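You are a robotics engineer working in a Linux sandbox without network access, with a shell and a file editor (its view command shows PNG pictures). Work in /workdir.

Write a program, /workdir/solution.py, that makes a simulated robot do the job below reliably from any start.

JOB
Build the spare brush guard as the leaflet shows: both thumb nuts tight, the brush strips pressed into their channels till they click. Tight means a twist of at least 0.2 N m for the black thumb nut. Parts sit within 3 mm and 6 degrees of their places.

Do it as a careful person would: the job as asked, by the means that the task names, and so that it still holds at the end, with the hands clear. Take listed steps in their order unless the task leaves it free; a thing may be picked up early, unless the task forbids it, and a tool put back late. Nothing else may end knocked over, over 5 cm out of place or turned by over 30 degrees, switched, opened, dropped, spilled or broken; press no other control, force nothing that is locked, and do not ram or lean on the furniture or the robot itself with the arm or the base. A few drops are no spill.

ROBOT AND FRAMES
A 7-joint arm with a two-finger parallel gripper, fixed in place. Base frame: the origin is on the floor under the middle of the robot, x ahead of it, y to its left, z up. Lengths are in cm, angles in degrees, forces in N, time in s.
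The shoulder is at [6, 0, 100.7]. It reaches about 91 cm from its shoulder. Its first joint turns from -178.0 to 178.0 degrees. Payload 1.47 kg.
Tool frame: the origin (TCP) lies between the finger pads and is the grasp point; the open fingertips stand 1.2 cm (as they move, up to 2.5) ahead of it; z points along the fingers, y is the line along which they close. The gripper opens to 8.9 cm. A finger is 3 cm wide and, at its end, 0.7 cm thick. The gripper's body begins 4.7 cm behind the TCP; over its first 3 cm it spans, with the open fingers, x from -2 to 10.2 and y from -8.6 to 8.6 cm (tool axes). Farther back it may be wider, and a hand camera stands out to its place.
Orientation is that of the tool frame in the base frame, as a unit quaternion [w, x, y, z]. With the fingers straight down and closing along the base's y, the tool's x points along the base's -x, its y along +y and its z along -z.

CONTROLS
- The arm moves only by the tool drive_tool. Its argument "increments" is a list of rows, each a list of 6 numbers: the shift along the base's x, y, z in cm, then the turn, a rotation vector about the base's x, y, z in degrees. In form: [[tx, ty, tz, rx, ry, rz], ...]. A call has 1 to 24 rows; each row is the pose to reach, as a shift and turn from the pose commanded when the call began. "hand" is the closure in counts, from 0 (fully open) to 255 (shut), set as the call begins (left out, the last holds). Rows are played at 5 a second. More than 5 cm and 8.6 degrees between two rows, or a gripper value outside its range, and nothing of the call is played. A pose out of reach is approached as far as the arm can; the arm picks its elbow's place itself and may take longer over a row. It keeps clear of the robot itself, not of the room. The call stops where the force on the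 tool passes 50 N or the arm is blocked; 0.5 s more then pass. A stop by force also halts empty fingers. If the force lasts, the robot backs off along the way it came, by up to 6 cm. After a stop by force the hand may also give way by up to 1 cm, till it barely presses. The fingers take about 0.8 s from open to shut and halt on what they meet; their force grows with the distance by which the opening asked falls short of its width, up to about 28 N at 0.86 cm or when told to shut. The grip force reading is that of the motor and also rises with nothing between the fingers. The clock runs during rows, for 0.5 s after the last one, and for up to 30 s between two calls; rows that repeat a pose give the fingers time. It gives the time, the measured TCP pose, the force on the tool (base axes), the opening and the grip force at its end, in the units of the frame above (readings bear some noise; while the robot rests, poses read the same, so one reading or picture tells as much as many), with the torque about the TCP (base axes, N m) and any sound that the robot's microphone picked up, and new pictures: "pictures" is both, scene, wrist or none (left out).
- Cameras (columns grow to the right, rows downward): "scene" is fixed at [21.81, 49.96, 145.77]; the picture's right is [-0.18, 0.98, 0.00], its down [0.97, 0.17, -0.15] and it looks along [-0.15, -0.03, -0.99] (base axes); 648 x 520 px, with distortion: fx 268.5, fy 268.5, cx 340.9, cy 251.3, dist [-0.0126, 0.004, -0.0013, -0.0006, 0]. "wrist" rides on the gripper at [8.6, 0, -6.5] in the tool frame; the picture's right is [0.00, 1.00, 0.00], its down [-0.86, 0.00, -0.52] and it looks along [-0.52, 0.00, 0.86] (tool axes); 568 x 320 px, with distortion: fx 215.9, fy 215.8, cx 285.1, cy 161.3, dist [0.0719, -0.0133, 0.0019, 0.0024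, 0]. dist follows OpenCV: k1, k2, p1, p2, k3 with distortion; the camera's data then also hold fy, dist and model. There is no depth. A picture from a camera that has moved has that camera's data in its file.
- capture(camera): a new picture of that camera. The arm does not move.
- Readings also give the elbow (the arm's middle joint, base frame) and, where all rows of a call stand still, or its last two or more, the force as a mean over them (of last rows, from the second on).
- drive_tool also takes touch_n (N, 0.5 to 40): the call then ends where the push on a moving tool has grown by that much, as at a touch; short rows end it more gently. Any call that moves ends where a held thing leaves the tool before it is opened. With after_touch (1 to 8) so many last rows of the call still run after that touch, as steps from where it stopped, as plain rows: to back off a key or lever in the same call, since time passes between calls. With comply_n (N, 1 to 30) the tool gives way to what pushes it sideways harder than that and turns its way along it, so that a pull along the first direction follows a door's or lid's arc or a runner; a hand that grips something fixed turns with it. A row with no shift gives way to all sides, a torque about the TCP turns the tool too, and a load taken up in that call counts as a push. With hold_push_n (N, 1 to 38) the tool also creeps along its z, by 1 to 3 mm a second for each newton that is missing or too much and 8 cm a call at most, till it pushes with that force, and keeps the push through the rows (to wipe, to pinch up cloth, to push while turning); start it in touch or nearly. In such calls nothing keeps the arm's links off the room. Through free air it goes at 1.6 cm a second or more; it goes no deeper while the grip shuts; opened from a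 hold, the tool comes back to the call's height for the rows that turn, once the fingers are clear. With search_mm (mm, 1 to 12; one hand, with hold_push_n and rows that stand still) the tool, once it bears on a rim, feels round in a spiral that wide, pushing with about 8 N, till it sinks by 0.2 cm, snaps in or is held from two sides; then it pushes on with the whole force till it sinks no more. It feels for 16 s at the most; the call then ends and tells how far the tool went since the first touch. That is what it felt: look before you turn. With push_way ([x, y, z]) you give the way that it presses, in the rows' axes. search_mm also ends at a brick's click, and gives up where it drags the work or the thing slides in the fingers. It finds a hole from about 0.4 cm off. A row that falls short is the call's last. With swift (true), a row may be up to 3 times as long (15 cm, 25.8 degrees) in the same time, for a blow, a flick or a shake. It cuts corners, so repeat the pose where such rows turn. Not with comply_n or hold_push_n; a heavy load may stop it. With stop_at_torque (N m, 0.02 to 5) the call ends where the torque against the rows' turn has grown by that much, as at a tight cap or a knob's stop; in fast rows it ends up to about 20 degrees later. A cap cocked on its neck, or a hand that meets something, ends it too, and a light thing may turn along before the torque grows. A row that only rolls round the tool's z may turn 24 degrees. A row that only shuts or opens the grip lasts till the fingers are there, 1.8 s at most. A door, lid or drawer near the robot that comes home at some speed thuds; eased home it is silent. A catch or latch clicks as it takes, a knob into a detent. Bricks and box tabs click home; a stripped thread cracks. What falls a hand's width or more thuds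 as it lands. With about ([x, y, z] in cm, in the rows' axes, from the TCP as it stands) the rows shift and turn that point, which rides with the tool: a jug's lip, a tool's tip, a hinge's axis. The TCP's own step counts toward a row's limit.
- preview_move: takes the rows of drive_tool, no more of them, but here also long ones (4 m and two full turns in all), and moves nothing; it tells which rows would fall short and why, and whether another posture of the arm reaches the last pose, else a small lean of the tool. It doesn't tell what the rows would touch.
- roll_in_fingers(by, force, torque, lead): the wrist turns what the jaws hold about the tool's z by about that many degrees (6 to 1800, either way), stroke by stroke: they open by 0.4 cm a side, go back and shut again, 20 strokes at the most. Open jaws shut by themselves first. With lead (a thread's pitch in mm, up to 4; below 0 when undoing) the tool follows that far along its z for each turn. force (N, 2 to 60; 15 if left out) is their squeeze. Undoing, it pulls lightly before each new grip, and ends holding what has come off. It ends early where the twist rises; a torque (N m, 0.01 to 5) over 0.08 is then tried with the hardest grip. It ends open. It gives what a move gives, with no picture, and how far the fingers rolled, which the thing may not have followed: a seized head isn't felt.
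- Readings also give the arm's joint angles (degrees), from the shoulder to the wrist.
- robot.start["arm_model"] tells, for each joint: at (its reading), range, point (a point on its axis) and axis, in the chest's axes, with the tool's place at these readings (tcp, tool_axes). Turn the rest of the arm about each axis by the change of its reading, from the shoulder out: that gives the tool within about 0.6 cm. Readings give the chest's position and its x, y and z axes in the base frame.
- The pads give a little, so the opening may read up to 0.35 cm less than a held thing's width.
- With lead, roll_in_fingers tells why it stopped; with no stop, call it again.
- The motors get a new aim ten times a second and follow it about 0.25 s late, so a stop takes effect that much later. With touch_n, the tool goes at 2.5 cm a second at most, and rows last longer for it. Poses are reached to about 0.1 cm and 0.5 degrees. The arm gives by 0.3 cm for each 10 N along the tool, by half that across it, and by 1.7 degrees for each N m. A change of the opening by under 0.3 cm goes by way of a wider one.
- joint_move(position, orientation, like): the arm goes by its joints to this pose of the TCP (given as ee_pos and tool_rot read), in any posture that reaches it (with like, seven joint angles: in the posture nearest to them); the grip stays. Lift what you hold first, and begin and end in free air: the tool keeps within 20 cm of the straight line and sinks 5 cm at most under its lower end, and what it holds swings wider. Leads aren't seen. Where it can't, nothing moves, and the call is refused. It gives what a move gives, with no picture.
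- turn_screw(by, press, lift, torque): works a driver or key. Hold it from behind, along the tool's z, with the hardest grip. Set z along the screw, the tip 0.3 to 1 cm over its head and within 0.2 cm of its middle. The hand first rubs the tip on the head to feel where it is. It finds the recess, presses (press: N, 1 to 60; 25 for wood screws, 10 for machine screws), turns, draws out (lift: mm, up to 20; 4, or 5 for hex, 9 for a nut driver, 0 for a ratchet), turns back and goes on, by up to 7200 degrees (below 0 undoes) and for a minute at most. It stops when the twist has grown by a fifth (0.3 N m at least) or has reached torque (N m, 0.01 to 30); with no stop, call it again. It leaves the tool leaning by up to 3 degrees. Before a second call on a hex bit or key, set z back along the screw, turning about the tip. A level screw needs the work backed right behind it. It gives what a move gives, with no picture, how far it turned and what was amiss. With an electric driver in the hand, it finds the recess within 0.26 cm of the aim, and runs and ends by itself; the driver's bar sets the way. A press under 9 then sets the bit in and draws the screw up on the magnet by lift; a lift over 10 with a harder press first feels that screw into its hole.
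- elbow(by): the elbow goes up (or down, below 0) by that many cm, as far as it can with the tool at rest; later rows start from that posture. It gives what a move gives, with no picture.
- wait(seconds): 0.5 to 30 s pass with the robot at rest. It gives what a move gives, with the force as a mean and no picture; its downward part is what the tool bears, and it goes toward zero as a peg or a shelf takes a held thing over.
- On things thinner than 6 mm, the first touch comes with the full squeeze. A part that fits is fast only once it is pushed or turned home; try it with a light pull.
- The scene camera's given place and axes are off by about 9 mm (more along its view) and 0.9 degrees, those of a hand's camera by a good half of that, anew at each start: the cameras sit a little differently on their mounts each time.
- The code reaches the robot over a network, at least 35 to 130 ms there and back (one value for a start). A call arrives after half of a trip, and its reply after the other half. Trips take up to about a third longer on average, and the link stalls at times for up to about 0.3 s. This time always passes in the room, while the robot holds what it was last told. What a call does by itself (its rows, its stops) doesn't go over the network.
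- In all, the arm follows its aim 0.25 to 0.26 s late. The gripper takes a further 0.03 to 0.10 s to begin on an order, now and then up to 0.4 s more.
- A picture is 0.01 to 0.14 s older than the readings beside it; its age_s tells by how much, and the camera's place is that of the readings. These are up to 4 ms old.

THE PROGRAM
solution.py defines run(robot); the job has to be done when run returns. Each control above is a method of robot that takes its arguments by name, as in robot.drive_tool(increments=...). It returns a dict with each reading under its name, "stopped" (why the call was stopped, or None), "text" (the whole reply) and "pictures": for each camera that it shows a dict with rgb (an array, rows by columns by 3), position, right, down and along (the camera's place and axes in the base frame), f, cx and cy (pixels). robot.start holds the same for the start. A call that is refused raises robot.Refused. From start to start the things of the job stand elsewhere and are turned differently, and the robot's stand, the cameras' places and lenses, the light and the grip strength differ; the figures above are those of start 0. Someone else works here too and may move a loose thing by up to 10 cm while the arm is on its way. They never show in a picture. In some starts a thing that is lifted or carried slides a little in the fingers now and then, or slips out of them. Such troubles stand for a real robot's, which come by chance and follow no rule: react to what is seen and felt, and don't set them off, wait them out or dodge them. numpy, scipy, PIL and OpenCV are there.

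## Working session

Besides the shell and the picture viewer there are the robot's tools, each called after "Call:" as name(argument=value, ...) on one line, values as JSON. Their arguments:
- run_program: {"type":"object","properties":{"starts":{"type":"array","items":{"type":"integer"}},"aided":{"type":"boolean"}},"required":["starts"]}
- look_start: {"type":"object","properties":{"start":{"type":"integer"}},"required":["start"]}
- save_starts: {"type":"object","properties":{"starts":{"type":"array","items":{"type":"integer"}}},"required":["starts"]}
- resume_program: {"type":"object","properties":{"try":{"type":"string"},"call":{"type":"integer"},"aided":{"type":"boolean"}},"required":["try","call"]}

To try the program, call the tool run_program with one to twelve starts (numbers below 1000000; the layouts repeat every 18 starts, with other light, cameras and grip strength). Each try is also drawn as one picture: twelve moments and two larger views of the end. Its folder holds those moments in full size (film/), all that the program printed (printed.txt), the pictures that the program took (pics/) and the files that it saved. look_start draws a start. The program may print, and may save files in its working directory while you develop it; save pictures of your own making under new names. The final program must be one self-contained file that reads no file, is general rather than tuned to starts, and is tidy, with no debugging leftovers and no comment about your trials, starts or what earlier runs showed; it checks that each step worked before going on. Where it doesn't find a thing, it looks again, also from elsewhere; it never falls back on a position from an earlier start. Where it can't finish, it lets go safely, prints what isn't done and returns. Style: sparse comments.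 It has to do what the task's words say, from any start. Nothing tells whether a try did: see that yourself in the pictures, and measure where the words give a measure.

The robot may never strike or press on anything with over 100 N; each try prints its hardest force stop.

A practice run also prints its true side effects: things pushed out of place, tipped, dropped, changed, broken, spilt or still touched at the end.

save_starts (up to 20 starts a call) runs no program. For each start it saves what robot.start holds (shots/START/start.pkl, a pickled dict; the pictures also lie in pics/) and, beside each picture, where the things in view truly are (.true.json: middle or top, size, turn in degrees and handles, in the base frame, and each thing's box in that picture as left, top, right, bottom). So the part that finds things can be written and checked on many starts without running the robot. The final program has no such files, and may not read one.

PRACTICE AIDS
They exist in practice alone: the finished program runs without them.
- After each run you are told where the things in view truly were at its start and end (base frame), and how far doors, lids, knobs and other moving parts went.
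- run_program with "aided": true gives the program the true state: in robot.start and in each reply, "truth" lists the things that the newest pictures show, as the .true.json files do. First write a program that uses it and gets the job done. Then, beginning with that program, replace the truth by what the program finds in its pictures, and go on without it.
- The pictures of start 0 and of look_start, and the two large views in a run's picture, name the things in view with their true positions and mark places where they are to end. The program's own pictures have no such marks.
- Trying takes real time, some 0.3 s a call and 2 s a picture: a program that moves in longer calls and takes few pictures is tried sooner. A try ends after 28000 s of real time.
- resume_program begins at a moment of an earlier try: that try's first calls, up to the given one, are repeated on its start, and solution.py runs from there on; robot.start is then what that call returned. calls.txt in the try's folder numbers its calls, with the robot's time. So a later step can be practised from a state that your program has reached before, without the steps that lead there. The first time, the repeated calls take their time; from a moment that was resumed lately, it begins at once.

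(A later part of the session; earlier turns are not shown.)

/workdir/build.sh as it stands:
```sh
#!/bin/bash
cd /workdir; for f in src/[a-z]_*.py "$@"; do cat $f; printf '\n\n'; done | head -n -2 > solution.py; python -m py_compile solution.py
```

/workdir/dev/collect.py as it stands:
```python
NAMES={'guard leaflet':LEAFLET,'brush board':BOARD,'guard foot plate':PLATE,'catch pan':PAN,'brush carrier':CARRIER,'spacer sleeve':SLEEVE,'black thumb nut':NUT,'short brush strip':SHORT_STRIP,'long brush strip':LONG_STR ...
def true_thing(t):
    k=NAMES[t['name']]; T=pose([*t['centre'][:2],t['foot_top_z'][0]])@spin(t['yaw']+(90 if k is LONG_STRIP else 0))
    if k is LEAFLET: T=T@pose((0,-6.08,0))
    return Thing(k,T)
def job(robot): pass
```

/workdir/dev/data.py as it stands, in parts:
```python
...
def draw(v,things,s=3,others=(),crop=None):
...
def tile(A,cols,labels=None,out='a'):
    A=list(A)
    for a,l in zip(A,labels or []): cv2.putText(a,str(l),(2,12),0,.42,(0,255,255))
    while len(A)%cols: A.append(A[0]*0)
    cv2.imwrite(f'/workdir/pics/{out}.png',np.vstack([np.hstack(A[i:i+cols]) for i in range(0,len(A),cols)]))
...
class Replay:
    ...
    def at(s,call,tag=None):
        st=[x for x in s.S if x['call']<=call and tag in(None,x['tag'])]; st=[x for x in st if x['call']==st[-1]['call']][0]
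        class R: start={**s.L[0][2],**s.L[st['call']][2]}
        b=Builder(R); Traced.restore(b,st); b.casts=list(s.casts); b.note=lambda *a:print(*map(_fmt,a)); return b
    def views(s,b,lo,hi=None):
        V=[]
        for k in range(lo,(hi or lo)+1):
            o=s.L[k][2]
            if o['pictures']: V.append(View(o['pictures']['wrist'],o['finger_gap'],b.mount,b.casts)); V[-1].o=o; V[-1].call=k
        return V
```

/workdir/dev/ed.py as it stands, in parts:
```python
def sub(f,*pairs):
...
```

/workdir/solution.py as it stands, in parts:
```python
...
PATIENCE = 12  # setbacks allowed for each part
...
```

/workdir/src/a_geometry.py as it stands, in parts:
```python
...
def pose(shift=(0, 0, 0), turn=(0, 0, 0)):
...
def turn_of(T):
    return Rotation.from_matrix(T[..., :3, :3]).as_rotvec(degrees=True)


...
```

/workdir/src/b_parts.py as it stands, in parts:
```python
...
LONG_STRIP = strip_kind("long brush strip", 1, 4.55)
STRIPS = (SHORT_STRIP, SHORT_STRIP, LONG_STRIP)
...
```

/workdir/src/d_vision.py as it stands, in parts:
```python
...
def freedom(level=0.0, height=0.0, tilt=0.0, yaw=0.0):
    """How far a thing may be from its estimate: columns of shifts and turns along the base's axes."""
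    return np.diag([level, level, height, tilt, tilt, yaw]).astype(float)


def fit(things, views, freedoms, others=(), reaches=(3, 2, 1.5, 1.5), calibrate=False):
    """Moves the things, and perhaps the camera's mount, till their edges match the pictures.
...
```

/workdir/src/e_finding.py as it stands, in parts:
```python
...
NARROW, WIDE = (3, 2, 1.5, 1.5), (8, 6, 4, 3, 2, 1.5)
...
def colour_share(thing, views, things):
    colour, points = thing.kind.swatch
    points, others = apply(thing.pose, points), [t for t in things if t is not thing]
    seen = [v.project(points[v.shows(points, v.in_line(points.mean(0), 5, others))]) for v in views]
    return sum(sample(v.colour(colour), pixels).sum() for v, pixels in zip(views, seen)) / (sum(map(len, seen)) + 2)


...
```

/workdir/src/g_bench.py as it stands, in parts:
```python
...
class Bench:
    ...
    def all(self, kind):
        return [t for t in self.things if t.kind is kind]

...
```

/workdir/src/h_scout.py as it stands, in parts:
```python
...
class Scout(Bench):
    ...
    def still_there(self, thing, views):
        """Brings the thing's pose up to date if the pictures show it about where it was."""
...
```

View /workdir/runs/041_start201/film.png

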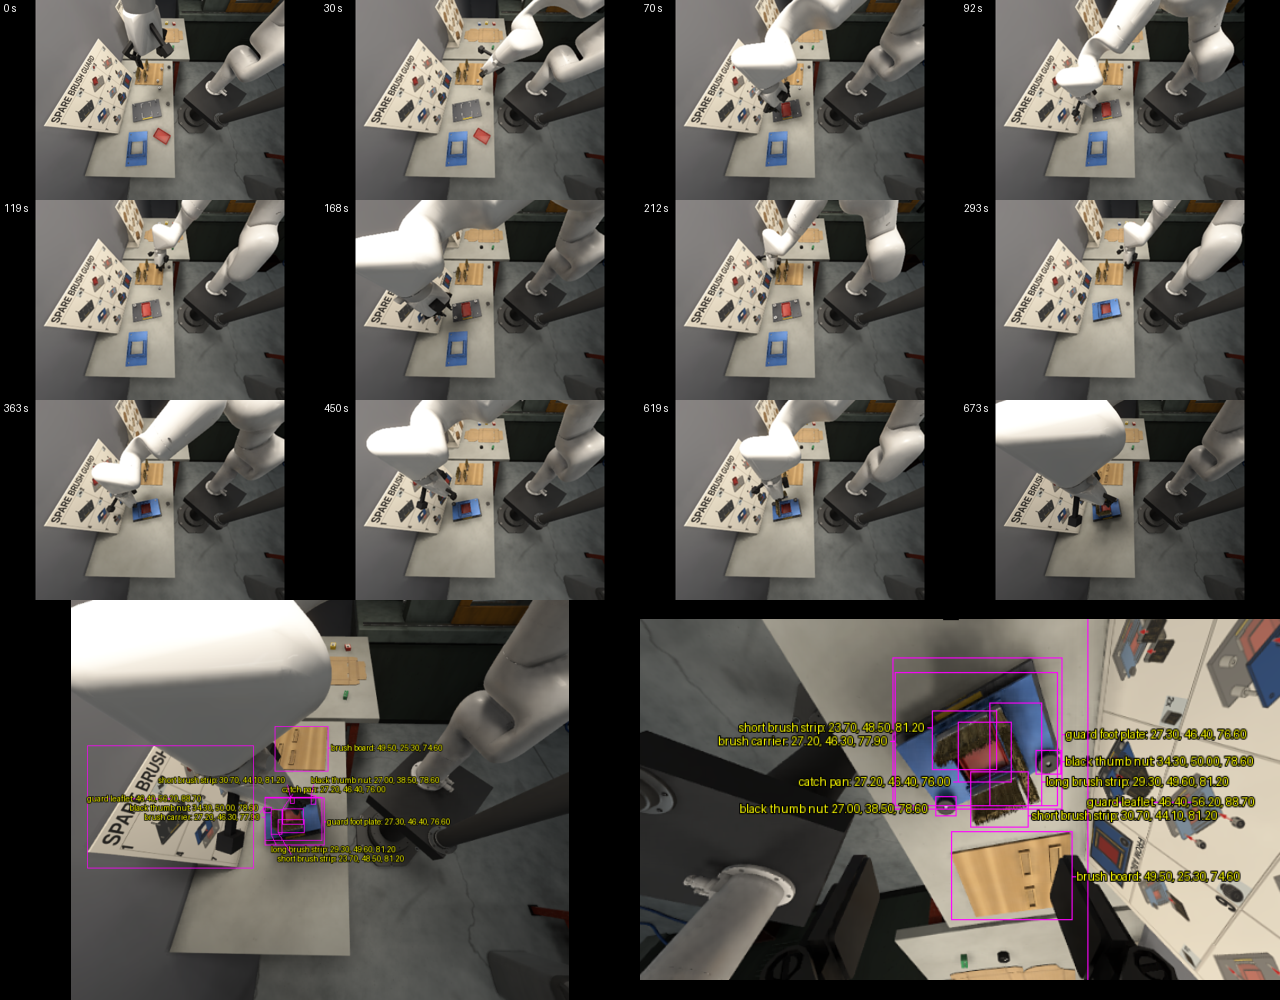

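```bash
cd /workdir && ls runs/040_start96 && grep -n "" runs/040_start96/printed.txt | head -60 | cut -c1-200; cat dev/recorder.py
```

```text
calls.txt
film
film.png
log.pkl
notes.txt
pics
printed.txt
solution.py
states.pkl
1:21 t390 long brush strip is not where it was
2:64 t488 long brush strip is not where it was
3:107 t588 long brush strip is not where it was
4:150 t689 long brush strip is not where it was
5:193 t789 long brush strip is not where it was
6:236 t888 long brush strip is not where it was
7:279 t986 long brush strip is not where it was
8:322 t1082 long brush strip is not where it was
9:365 t1178 long brush strip is not where it was
10:408 t1273 long brush strip is not where it was
11:450 t1368 long brush strip is not where it was
12:493 t1465 long brush strip is not where it was
13:536 t1564 long brush strip is not where it was
14:Stopped, because the long brush strip is not where it was. Not done: long brush strip.
15:real 1067 cpu 216
import pickle as _pk, time as _time
np.set_printoptions(precision=2, suppress=True, linewidth=170)
_ALL = KINDS + (WALL,)
class Recorder:
    def __init__(s, robot):
        s.r = robot; s.start = robot.start; s.Refused = robot.Refused; s.log = []
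        s.keep('start', {}, robot.start)
    def keep(s, name, kw, o):
        o = dict(o); o['note'] = None
        o['pictures'] = {k: v for k, v in o['pictures'].items() if k == 'wrist'}
        s.log.append((name, kw, o))
    def __getattr__(s, name):
        def call(**kw):
            o = getattr(s.r, name)(**kw); s.keep(name, kw, o); return o
        return call
def _fmt(a):
    return f'{a:.2f}' if isinstance(a, (float, np.floating)) else str(a)
class Traced(Builder):
    states = []
    def note(s, *a):
        line = f"{len(s.arm.robot.log) - 1} t{s.arm.reply['time']:.0f} " + ' '.join(map(_fmt, a))
        open('notes.txt', 'a').write(line + '\n')
        if a[0] == 'TROUBLE' and '~' not in line: print(line.replace('TROUBLE the ', '').replace('arm was stopped on its way: stopped in', '')[:70])
    def state(s, tag):
        s.states.append(dict(tag=tag, call=len(s.arm.robot.log) - 1, mount=s.mount.copy(), casts=s.casts[:12], area=s.area, aim=s.arm.aim, in_hand=s.in_hand, width=s.width,
            held=s.things.index(s.held) if s.held else None, done=[SEATS.index(d) for d in s.done],
            things=[(_ALL.index(t.kind), t.pose, SEATS.index(t.seat) if t.seat else None) for t in s.things]))
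    def restore(s, st):
        s.mount[:] = st['mount']; s.area = st['area']; s.arm.aim = st['aim']; s.in_hand = st['in_hand']; s.width = st.get('width', 0); s.done = [SEATS[i] for i in st['done']]; s.things = []
        for k, T, seat in st['things']:
            s.things.append(Thing(_ALL[k], T)); s.things[-1].seat = None if seat is None else SEATS[seat]
        s.casts[:] = st.get('casts', s.casts)
        s.held = None if st['held'] is None else s.things[st['held']]
    def snapshot(s):
        s.state('view'); return super().snapshot()
    def fill(s, seat):
        s.state('fill'); s.note('fill', SEATS.index(seat))
        try: return super().fill(seat)
        except Trouble as e: s.note('TROUBLE', e); raise
    def recover(s, regrip):
        try: return super().recover(regrip)
        except Trouble as e: s.note('TROUBLE', '(recover)', e); raise
    def sits(s, part):
        global likeness
        orig = likeness
        def spy(t, *a):
            m, T = t.middle, t.pose; q = orig(t, *a)
            if t is part and a[2][2, 2]: s.note('inspect', t.kind.name, q, t.middle - m, norm(turn_of(t.pose @ inv(T))))
            return q
        likeness = spy
        try: return super().sits(part)
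        finally: likeness = orig
    def add(s, t, q):
        n = len(s.things); super().add(t, q)
        if len(s.things) > n and s.arm.reply['time'] > 50: s.note('found', t.kind.name, q, t.middle, t.pose[:3, 2])
    def choose(s, parts, seat):
        p = super().choose(parts, seat)
        s.note('plan', p.part.kind.name, p.cost, to_coords(p.tool), 'stop', None if p.stop is None else (at(p.stop), p.stop[:3, 2])); return p
    def see_in_hand(s, view):
        a = s.in_hand; super().see_in_hand(view); m = s.held.kind.middle
        s.note(' in hand', (apply(s.in_hand, m) - apply(a, m))[0], turn_of(s.in_hand @ inv(a)), fit([s.held], [view], [freedom()], s.things, [1.5]))
    def still_there(s, t, views):
        a = t.middle; r = super().still_there(t, views)
        q, n = fit([t], views, [freedom()], s.things, [1.5]); s.note(' there', t.kind.name, r, (t.middle - a)[:2], q[0], int(n[0])); return r
RESUME = None
_run = run
def run(robot):
    global Builder
    r = Recorder(robot); t0 = _time.time()
    if RESUME: r.start = {**RESUME['start'], **r.start}
    b = Traced(r); Builder = lambda robot: b
    if RESUME: b.restore(RESUME); b.survey = lambda: None
    try: _run(r)
    finally:
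        _pk.dump(r.log, open('log.pkl', 'wb')); _pk.dump(b.states, open('states.pkl', 'wb'))
        print('real', round(_time.time() - t0), 'cpu', round(_time.process_time()))
```

```bash
cd /workdir && head -60 runs/040_start96/notes.txt | cut -c1-200; cd dev; cat > t46.py <<'E'
from data import *
R=Replay(40,96)
A=[];L=[]
for s in R.S:
    if s['tag']=='view' and 10<s['call']<=22:
        b=R.at(s['call'],'view')
        st=b.all(LONG_STRIP)
        if not st: continue
        t=st[0]; V=R.views(b,s['call'])
        q,n=fit([t],V,[freedom()],b.things,[1.5])
        print(s['call'],t.middle,t.pose[:3,2],q,n,colour_share(t,V,b.things),at(V[0].camera)-t.middle)
        A.append(draw(V[0],[t],3,b.things,(400,400)));L.append(s['call'])
tile(A,3,L)
E
python t46.py
```

```text
0 t346 fill 8
6 t357  there brush carrier True [-0.02  0.01] 0.78 374
6 t357  there board True [-0.03  0.02] 0.94 193
6 t357  there short brush strip True [0. 0.] 0.79 92
12 t370  there brush carrier True [ 0.04 -0.03] 0.78 193
12 t370  there board True [0.02 0.02] 0.85 252
12 t370  there short brush strip True [0. 0.] 0.53 138
12 t370  there short brush strip True [0. 0.] 0.74 90
12 t370 found long brush strip 0.64 [49.35 21.78 78.47] [-0. -0. -1.]
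12 t370 fill 8
12 t370 plan long brush strip 43.56 [ 47.84  22.68  81.51 -23.06 -38.64 -30.82] stop (array([10.71, 53.01, 78.55]), array([ 0.79, -0.62,  0.  ]))
14 t379  there long brush strip False [0. 0.] 0.62 24
21 t390  there brush carrier True [0.02 0.03] 0.75 250
21 t390  there board True [0.02 0.02] 0.94 269
21 t390  there short brush strip True [0. 0.] 0.65 138
21 t390  there short brush strip True [0. 0.] 0.72 114
21 t390  there long brush strip False [0. 0.] 0.56 158
21 t390 TROUBLE the long brush strip is not where it was
27 t403  there brush carrier True [ 0.04 -0.03] 0.71 279
27 t403  there board True [ 0.02 -0.02] 0.91 273
27 t403  there short brush strip True [0. 0.] 0.51 138
27 t403  there short brush strip True [0. 0.] 0.65 120
27 t403 fill 8
33 t417  there brush carrier True [-0.05  0.02] 0.74 243
33 t417  there board True [-0.03  0.01] 0.91 280
33 t417  there short brush strip True [0. 0.] 0.52 138
33 t417  there short brush strip True [0. 0.] 0.69 131
41 t435  there brush carrier True [-0.    0.02] 0.73 103
41 t435  there board True [0.04 0.01] 0.92 231
41 t435  there short brush strip True [0. 0.] 0.76 123
41 t435  there short brush strip True [0. 0.] 0.77 73
49 t453  there brush carrier True [-0.06  0.  ] 0.83 359
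49 t453  there short brush strip True [0. 0.] 0.74 119
49 t453  there short brush strip True [0. 0.] 0.75 77
55 t468  there brush carrier True [ 0.04 -0.07] 0.78 276
55 t468  there short brush strip True [0. 0.] 0.60 67
55 t468 found long brush strip 0.70 [49.42 21.76 78.47] [ 0.  0. -1.]
55 t468 fill 8
55 t468 plan long brush strip 43.55 [ 47.9   22.65  81.51 -22.83 -38.78 -30.48] stop (array([10.71, 53.01, 78.55]), array([ 0.79, -0.62,  0.  ]))
57 t478  there long brush strip False [0. 0.] 0.83 24
64 t488  there brush carrier True [-0.01  0.06] 0.74 248
64 t488  there board True [-0.05 -0.01] 0.94 268
64 t488  there short brush strip True [0. 0.] 0.64 138
64 t488  there short brush strip True [0. 0.] 0.69 114
64 t488  there long brush strip False [0. 0.] 0.55 159
64 t488 TROUBLE the long brush strip is not where it was
70 t502  there brush carrier True [ 0.05 -0.  ] 0.75 277
70 t502  there board True [0.03 0.01] 0.91 273
70 t502  there short brush strip True [0. 0.] 0.51 138
70 t502  there short brush strip True [0. 0.] 0.64 120
70 t502 fill 8
76 t516  there brush carrier True [ 0.   -0.01] 0.73 255
76 t516  there board True [0.01 0.  ] 0.91 278
76 t516  there short brush strip True [0. 0.] 0.53 138
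76 t516  there short brush strip True [0. 0.] 0.65 130
84 t535  there brush carrier True [0.01 0.01] 0.76 100
84 t535  there board True [0.03 0.01] 0.90 226
84 t535  there short brush strip True [0. 0.] 0.72 120
84 t535  there short brush strip True [0. 0.] 0.77 74
92 t553  there brush carrier True [-0.09  0.01] 0.83 357
14 [49.35 21.78 78.47] [-0. -0. -1.] [0.62] [24.] 0.0 [ 0.31  0.07 18.29]
17 [49.35 21.78 78.47] [-0. -0. -1.] [0.27] [52.] 0.0 [ 3.92 -3.44 23.92]
19 [49.35 21.78 78.47] [-0. -0. -1.] [0.77] [53.] 0.36506405 [-6.75 -0.55 23.49]
21 [49.35 21.78 78.47] [-0. -0. -1.] [0.64] [53.] 0.013694585 [-0.76  5.26 23.85]
```

View /workdir/pics/a.png

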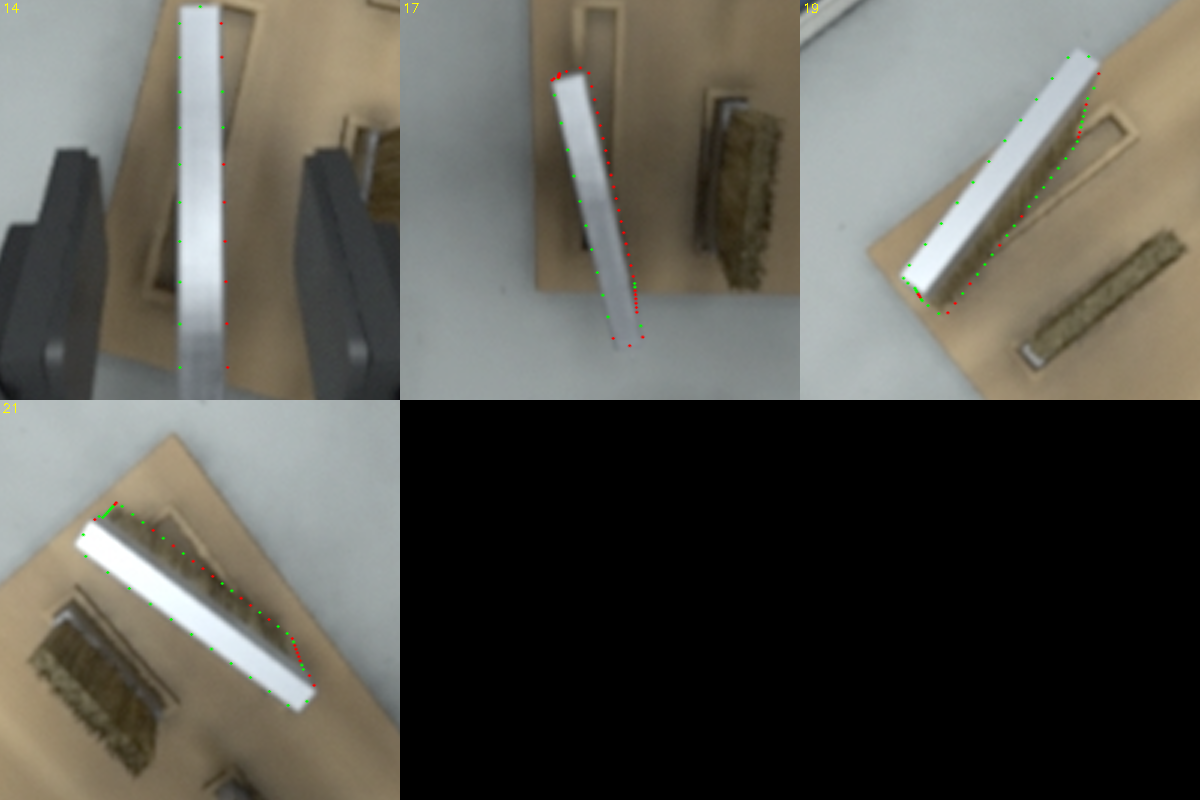

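```bash
cd /workdir/dev && cat ed.py resume.py nofault.py && python - <<'E'
from ed import sub
sub('e', '''def likeness(thing, views, things, leeway, reaches=NARROW):
    """Fits the thing to the pictures and tells how well they show it, from 0 to 1."""''',
'''def likeness(thing, views, things, leeway, reaches=NARROW, by_colour=True):
    """Fits the thing to the pictures and tells how well they show it, from 0 to 1."""''',
'''    if thing.kind.swatch:
        share *=''','''    if thing.kind.swatch and by_colour:
        share *=''')
sub('h', '''        tries = []
        for reaches, doubt in ((NARROW, 0), (WIDE, 0.03)):
            tries.append((likeness(thing, views, self.things, leeway, reaches) - doubt, thing.pose))''',
'''        spine_up = thing.kind in STRIPS and before[2, 2] < -0.9  # the spine then hides the bristles
        tries = []
        for reaches, doubt in ((NARROW, 0), (WIDE, 0.03)):
            tries.append((likeness(thing, views, self.things, leeway, reaches, not spine_up) - doubt, thing.pose))''')
E
cat > t47.py <<'E'
from data import *
R=Replay(40,96)
for c in (14,57,100,143):
    b=R.at(c,'view'); t=b.all(LONG_STRIP)[0]; a=t.pose
    print(c,b.still_there(t,R.views(b,c)),at(t.pose)-at(a),turn_of(t.pose@inv(a)))
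E
python t47.py; cd .. ; cd dev; python resume.py 039 96 183 faults.py nofault.py
```

```text
def sub(f,*pairs):
    f='/workdir/'+(f if '/' in f else [g for g in __import__('glob').glob('src/'+f+'_*',root_dir='/workdir')][0]); s=open(f).read()
    for a,b in zip(pairs[::2],pairs[1::2]):
        if isinstance(a,tuple):
            i=s.index(a[0]); j=s.index(a[1],i) if a[1] else len(s); s=s[:i]+b+s[j:]
        else:
            assert s.count(a)==1,(s.count(a),a); s=s.replace(a,b)
    open(f,'w').write(s)
# python resume.py RUN START CALL [extra dev files]: builds solution.py that goes on from that state
import sys,pickle,glob,os
run,s,call=sys.argv[1:4]; d=glob.glob(f'/workdir/runs/*{run}_start{s}')[0]
st=[x for x in pickle.load(open(d+'/states.pkl','rb')) if x['call']==int(call)][-1]
s0=pickle.load(open(d+'/log.pkl','rb'))[0][2]; st['start']={k:s0[k] for k in('arm_model','chest position')}
open('/workdir/dev/res.py','w').write(f'RESUME = _pk.loads({pickle.dumps(st)!r})\n')
os.system('/workdir/build.sh dev/recorder.py dev/res.py '+' '.join('dev/'+f for f in sys.argv[4:])); print(d,st['tag'])
CHANCE.update({PAN: 0, SLEEVE: 0, CARRIER: 0, NUT: 0})
SEATS = _SEATS[:9]
14 True [-0.02  0.05  0.  ] [-0.   -0.   -0.04]
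57 True [-0.01  0.    0.  ] [-0.    0.   -0.24]
100 True [-0.05  0.01  0.  ] [ 0.   -0.   -0.22]
143 True [-0.09 -0.11  0.  ] [ 0.   -0.   -0.32]
/workdir/runs/039_start96 fill
```

Call:
resume_program(try="039_start96", call=183, aided=true)

```text
start 96: the program ran to its end; ended at 504 s after 68 calls; force stops 0; side effects: none; picture: runs/042_start96/film.png
truly, at the start (base frame, cm): guard foot plate middle [33.8, 35.7, 76.6], turned 61.0 degrees; catch pan middle [12.2, 36.8, 74.8], turned 141.0 degrees; spacer sleeve middle [52.6, -2.1, 75.0], turned -75.0 degrees; spacer sleeve middle [42.4, 27.1, 75.0], turned -130.0 degrees; spacer sleeve middle [63.6, 16.6, 75.0], turned -90.0 degrees; spacer sleeve middle [19.7, 30.1, 75.0], turned -91.0 degrees; brush carrier middle [15.9, 52.7, 74.7], turned 119.0 degrees; black thumb nut middle [31.5, 13.5, 75.3], turned -134.0 degrees; black thumb nut middle [72.5, 16.9, 74.8], turned 1.0 degrees; long brush strip middle [50.7, 20.6, 77.9], turned -135.0 degrees; short brush strip middle [46.0, 17.9, 77.9], turned -45.0 degrees; short brush strip middle [53.8, 10.2, 77.9], turned -45.0 degrees; guard leaflet middle [49.4, 46.6, 88.7], turned -45.0 degrees; brush board middle [48.1, 12.2, 74.6], turned -45.0 degrees
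truly, at the end (base frame, cm): guard foot plate middle [33.8, 35.7, 76.6], turned 61.0 degrees; catch pan middle [33.9, 35.7, 76.0], turned 61.0 degrees; brush carrier middle [33.9, 35.7, 77.9], turned 60.0 degrees; black thumb nut middle [33.7, 43.6, 79.2], turned 56.0 degrees; black thumb nut middle [27.0, 31.7, 79.2], turned 1.0 degrees; long brush strip middle [31.9, 32.4, 81.2], turned 60.0 degrees; short brush strip middle [46.0, 17.9, 77.9], turned -45.0 degrees; short brush strip middle [53.8, 10.2, 77.9], turned -45.0 degrees; guard leaflet middle [49.4, 46.6, 88.7], turned -45.0 degrees; brush board middle [48.1, 12.2, 74.6], turned -45.0 degrees
31 t422  row 18: the held thing left the tool; the commanded pose is n
The brush guard is built.
real 112 cpu 8
```

```bash
cd /workdir && grep -v " there " runs/042_start96/notes.txt | cut -c1-220; cat dev/faults.py; sed -n 20,36p runs/042_start96/calls.txt | cut -c1-220
```

```text
0 t346 fill 8
12 t370 found long brush strip 0.62 [49.34 21.78 78.47] [-0. -0. -1.]
12 t370 fill 8
12 t370 plan long brush strip 43.56 [ 47.83  22.68  81.51 -22.97 -38.7  -30.69] stop (array([10.71, 53.01, 78.55]), array([ 0.79, -0.62,  0.  ]))
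19 t394  in hand [0. 0. 0.] [0. 0. 0.] (array([0.56]), array([9.]))
24 t406 fill 8
24 t406 plan long brush strip 12.93 [ 13.65  50.7   80.7   18.52  23.6  141.87] stop None
30 t417 fill 8
31 t422 TROUBLE the arm was stopped on its way: stopped in row 18: the held thing left the tool; the commanded pose is now the measured one
39 t436 found long brush strip 0.66 [11.38 36.49 74.5 ] [-0.16 -0.99  0.  ]
39 t436 fill 8
39 t436 plan long brush strip 43.06 [ 10.51  36.62  76.45  -9.32 -59.27  -8.93] stop (array([10.87, 53.02, 78.55]), array([ 0.78, -0.62,  0.  ]))
45 t455  in hand [0. 0. 0.] [ 0. -0.  0.] (array([0.36]), array([42.]))
50 t466 fill 8
50 t466 plan long brush strip 12.93 [ 13.81  50.7   80.7   18.59  23.54 141.7 ] stop None
56 t478 fill 8
58 t485  in hand [0. 0. 0.] [ 0. -0.  0.] (array([0.74]), array([23.]))
62 t496 fill 8
67 t503 inspect long brush strip 0.63 [-0.13 -0.02 -0.19] 1.41
_Traced = Traced
CHANCE = {PAN: .5, SLEEVE: .3, CARRIER: .5, NUT: .4, LONG_STRIP: 0., SHORT_STRIP: 0.}
class Traced(_Traced):
    def __init__(s, robot):
        super().__init__(robot)
        s.rng = np.random.default_rng(int(robot.start['pictures']['wrist']['rgb'].sum())); s.armed = False; s.tested = set()
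        a = s.arm; follow = a.follow; drive = a.drive
        def faulty(path, step, **o):
            if not (s.held and s.armed): return follow(path, step, **o)
            s.armed = False; got = []
            a.drive = lambda poses, **k: got.append(poses)
            follow(path, step, **o); a.drive = drive; P = got[0]
            k = s.rng.integers(1, max(2, len(P) - 2))
            drive(P[:k]); drive(P[k:k + 2], s.width + 4); s.note('DROP', s.held.kind.name, at(a.tool))
            print('drop', s.held.kind.name.split()[-1], len(a.robot.log), end=' ')
            a.rise(max(.3, TABLE + (17 if s.held.kind in STRIPS else 10) - at(a.aim)[2]), 2); drive(a.aim, 0)
            return "~"
        a.follow = faulty
    def pick(s, plan, seat):
        p = super().pick(plan, seat)
        if seat not in s.tested: s.tested.add(seat); s.armed = s.rng.random() < CHANCE[seat.kind]
        return p
    def tighten(s, nut):
        return True if SKIP_NUTS else super().tighten(nut)
    def sits(s, part):
        return True if SKIP_NUTS and part.kind is NUT else super().sits(part)
SKIP_NUTS = True; _SEATS = SEATS
if SKIP_NUTS: SEATS = SEATS[:8]
20 37.4 s drive_tool
21 45.8 s joint_move
22 46.8 s drive_tool
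23 49.8 s drive_tool
24 51.4 s drive_tool
25 52.4 s drive_tool
26 56.2 s drive_tool
27 57.6 s drive_tool
28 60.0 s drive_tool
29 61.0 s drive_tool
30 62.1 s drive_tool
31 62.9 s drive_tool
32 63.6 s drive_tool
33 65.0 s joint_move
34 65.8 s drive_tool
35 68.4 s joint_move
36 69.2 s drive_tool
```

View /workdir/runs/042_start96/film.png

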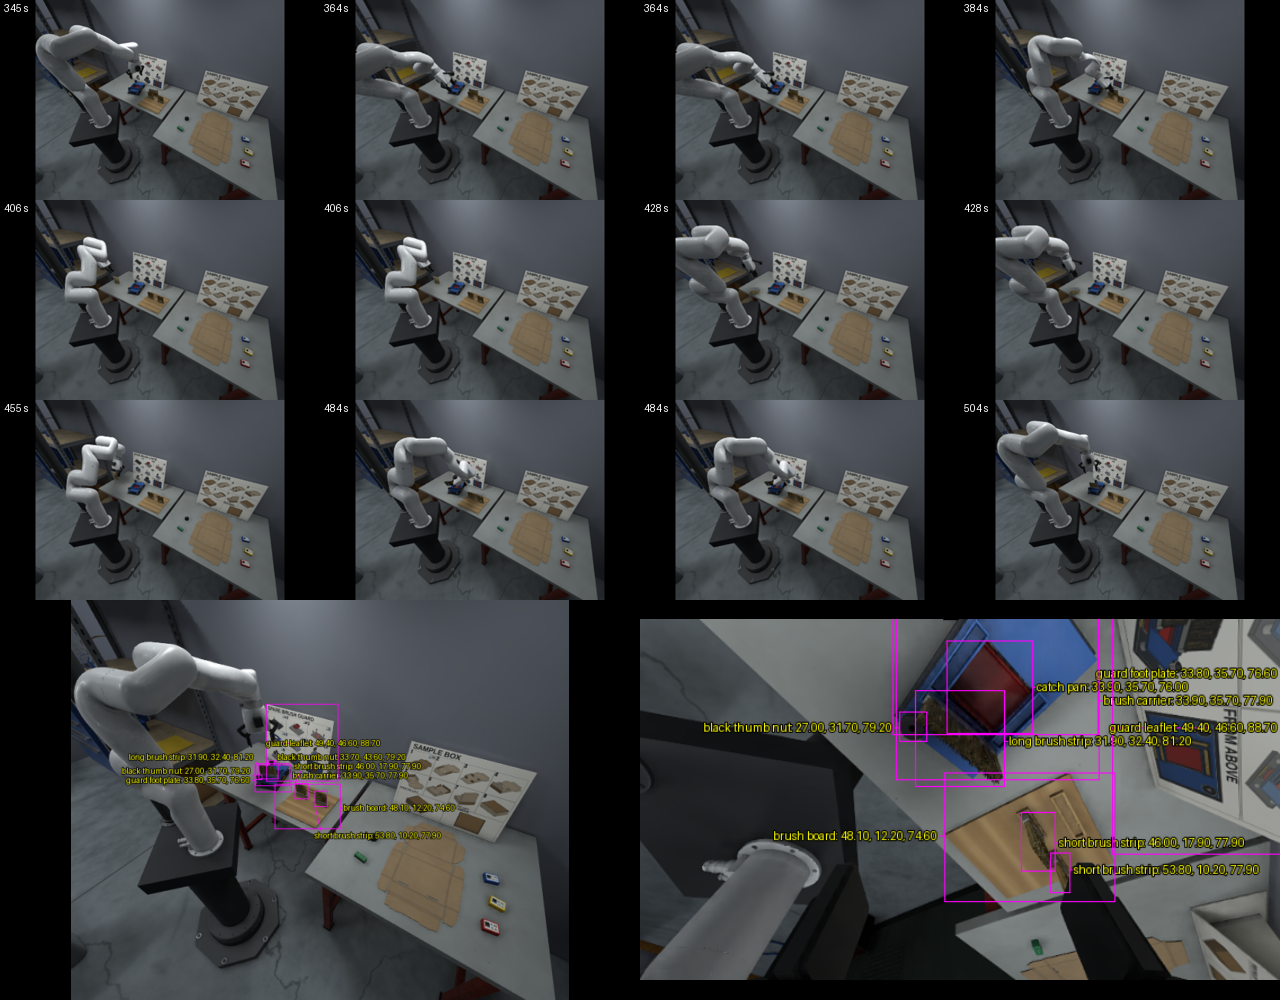

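```bash
cd /workdir/dev && python - <<'E'
from ed import sub
sub('j', '''            except Trouble:
                failures[seat] += 1
                upset = not upset or bool(self.held)
                if failures[seat] > PATIENCE:
                    raise
''','''            except Trouble as trouble:
                failures[seat] += 1
                upset = not upset or bool(self.held)
                if failures[seat] > PATIENCE:
                    raise
                print(f"Setback with the {seat.kind.name}: {trouble}.")
''',
'''    except Trouble as trouble:
        print(f"Stopped, because {trouble}. Not done''','''    except Exception as trouble:  # whatever the cause, the hand must still let go and come clear
        print(f"Stopped: {trouble}. Not done''')
E
cd .. && ./build.sh && awk 'length>124' solution.py; tail -60 solution.py; python -m pyflakes solution.py 2>/dev/null; tar czf bak/src_2300.tgz src dev/*.py
```

```text
            self.things.remove(part)
        elif part and regrip:
            self.set_aside()
        self.rescan(at(self.arm.tool))

    def check_strips(self):
        """After the pop of a strip coming loose, no strip counts as done."""
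        if self.arm.popped and not self.held:
            self.arm.popped = False
            self.jolted = [t for t in self.things if t.seat and t.kind in STRIPS]
            self.done = [seat for seat in self.done if seat.kind not in STRIPS]
            raise Trouble("a brush strip came loose")

    def left(self):
        return [seat for seat in SEATS if seat not in self.done]

    def build(self):
        self.survey()
        steps, failures, upset = collections.Counter(), collections.Counter(), False
        while self.left():
            seat = self.left()[0]
            steps[seat] += 1
            if steps[seat] > 5 * PATIENCE:
                raise Trouble(f"the {seat.kind.name} could not be got into a grip that fits")
            try:
                if upset:
                    self.recover(regrip=failures[seat] % 2 == 0)
                upset = False
                self.fill(seat)
                self.check_strips()
            except Trouble as trouble:
                failures[seat] += 1
                upset = not upset or bool(self.held)
                if failures[seat] > PATIENCE:
                    raise
                print(f"Setback with the {seat.kind.name}: {trouble}.")

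    def leave(self):
        """Puts down what is held and takes the hand clear of everything."""
        try:
            if self.held and self.holding():
                self.set_aside()
        except Trouble:
            self.arm.rise(TABLE - at(self.arm.tool)[2], 0.4, touch_n=3)
        if self.held:
            self.let_go(self.arm.tool @ self.in_hand)
        self.arm.rise(max(1.0, TABLE + 24 - at(self.arm.tool)[2]), 2.0)


def run(robot):
    builder = Builder(robot)
    try:
        builder.build()
    except Exception as trouble:  # whatever the cause, the hand must still let go and come clear
        print(f"Stopped: {trouble}. Not done: {', '.join(seat.kind.name for seat in builder.left())}.")
    builder.leave()
    for doubt in builder.doubts:
        print(f"Not sure: {doubt}.")
    if not builder.left() and not builder.doubts:
        print("The brush guard is built.")
```

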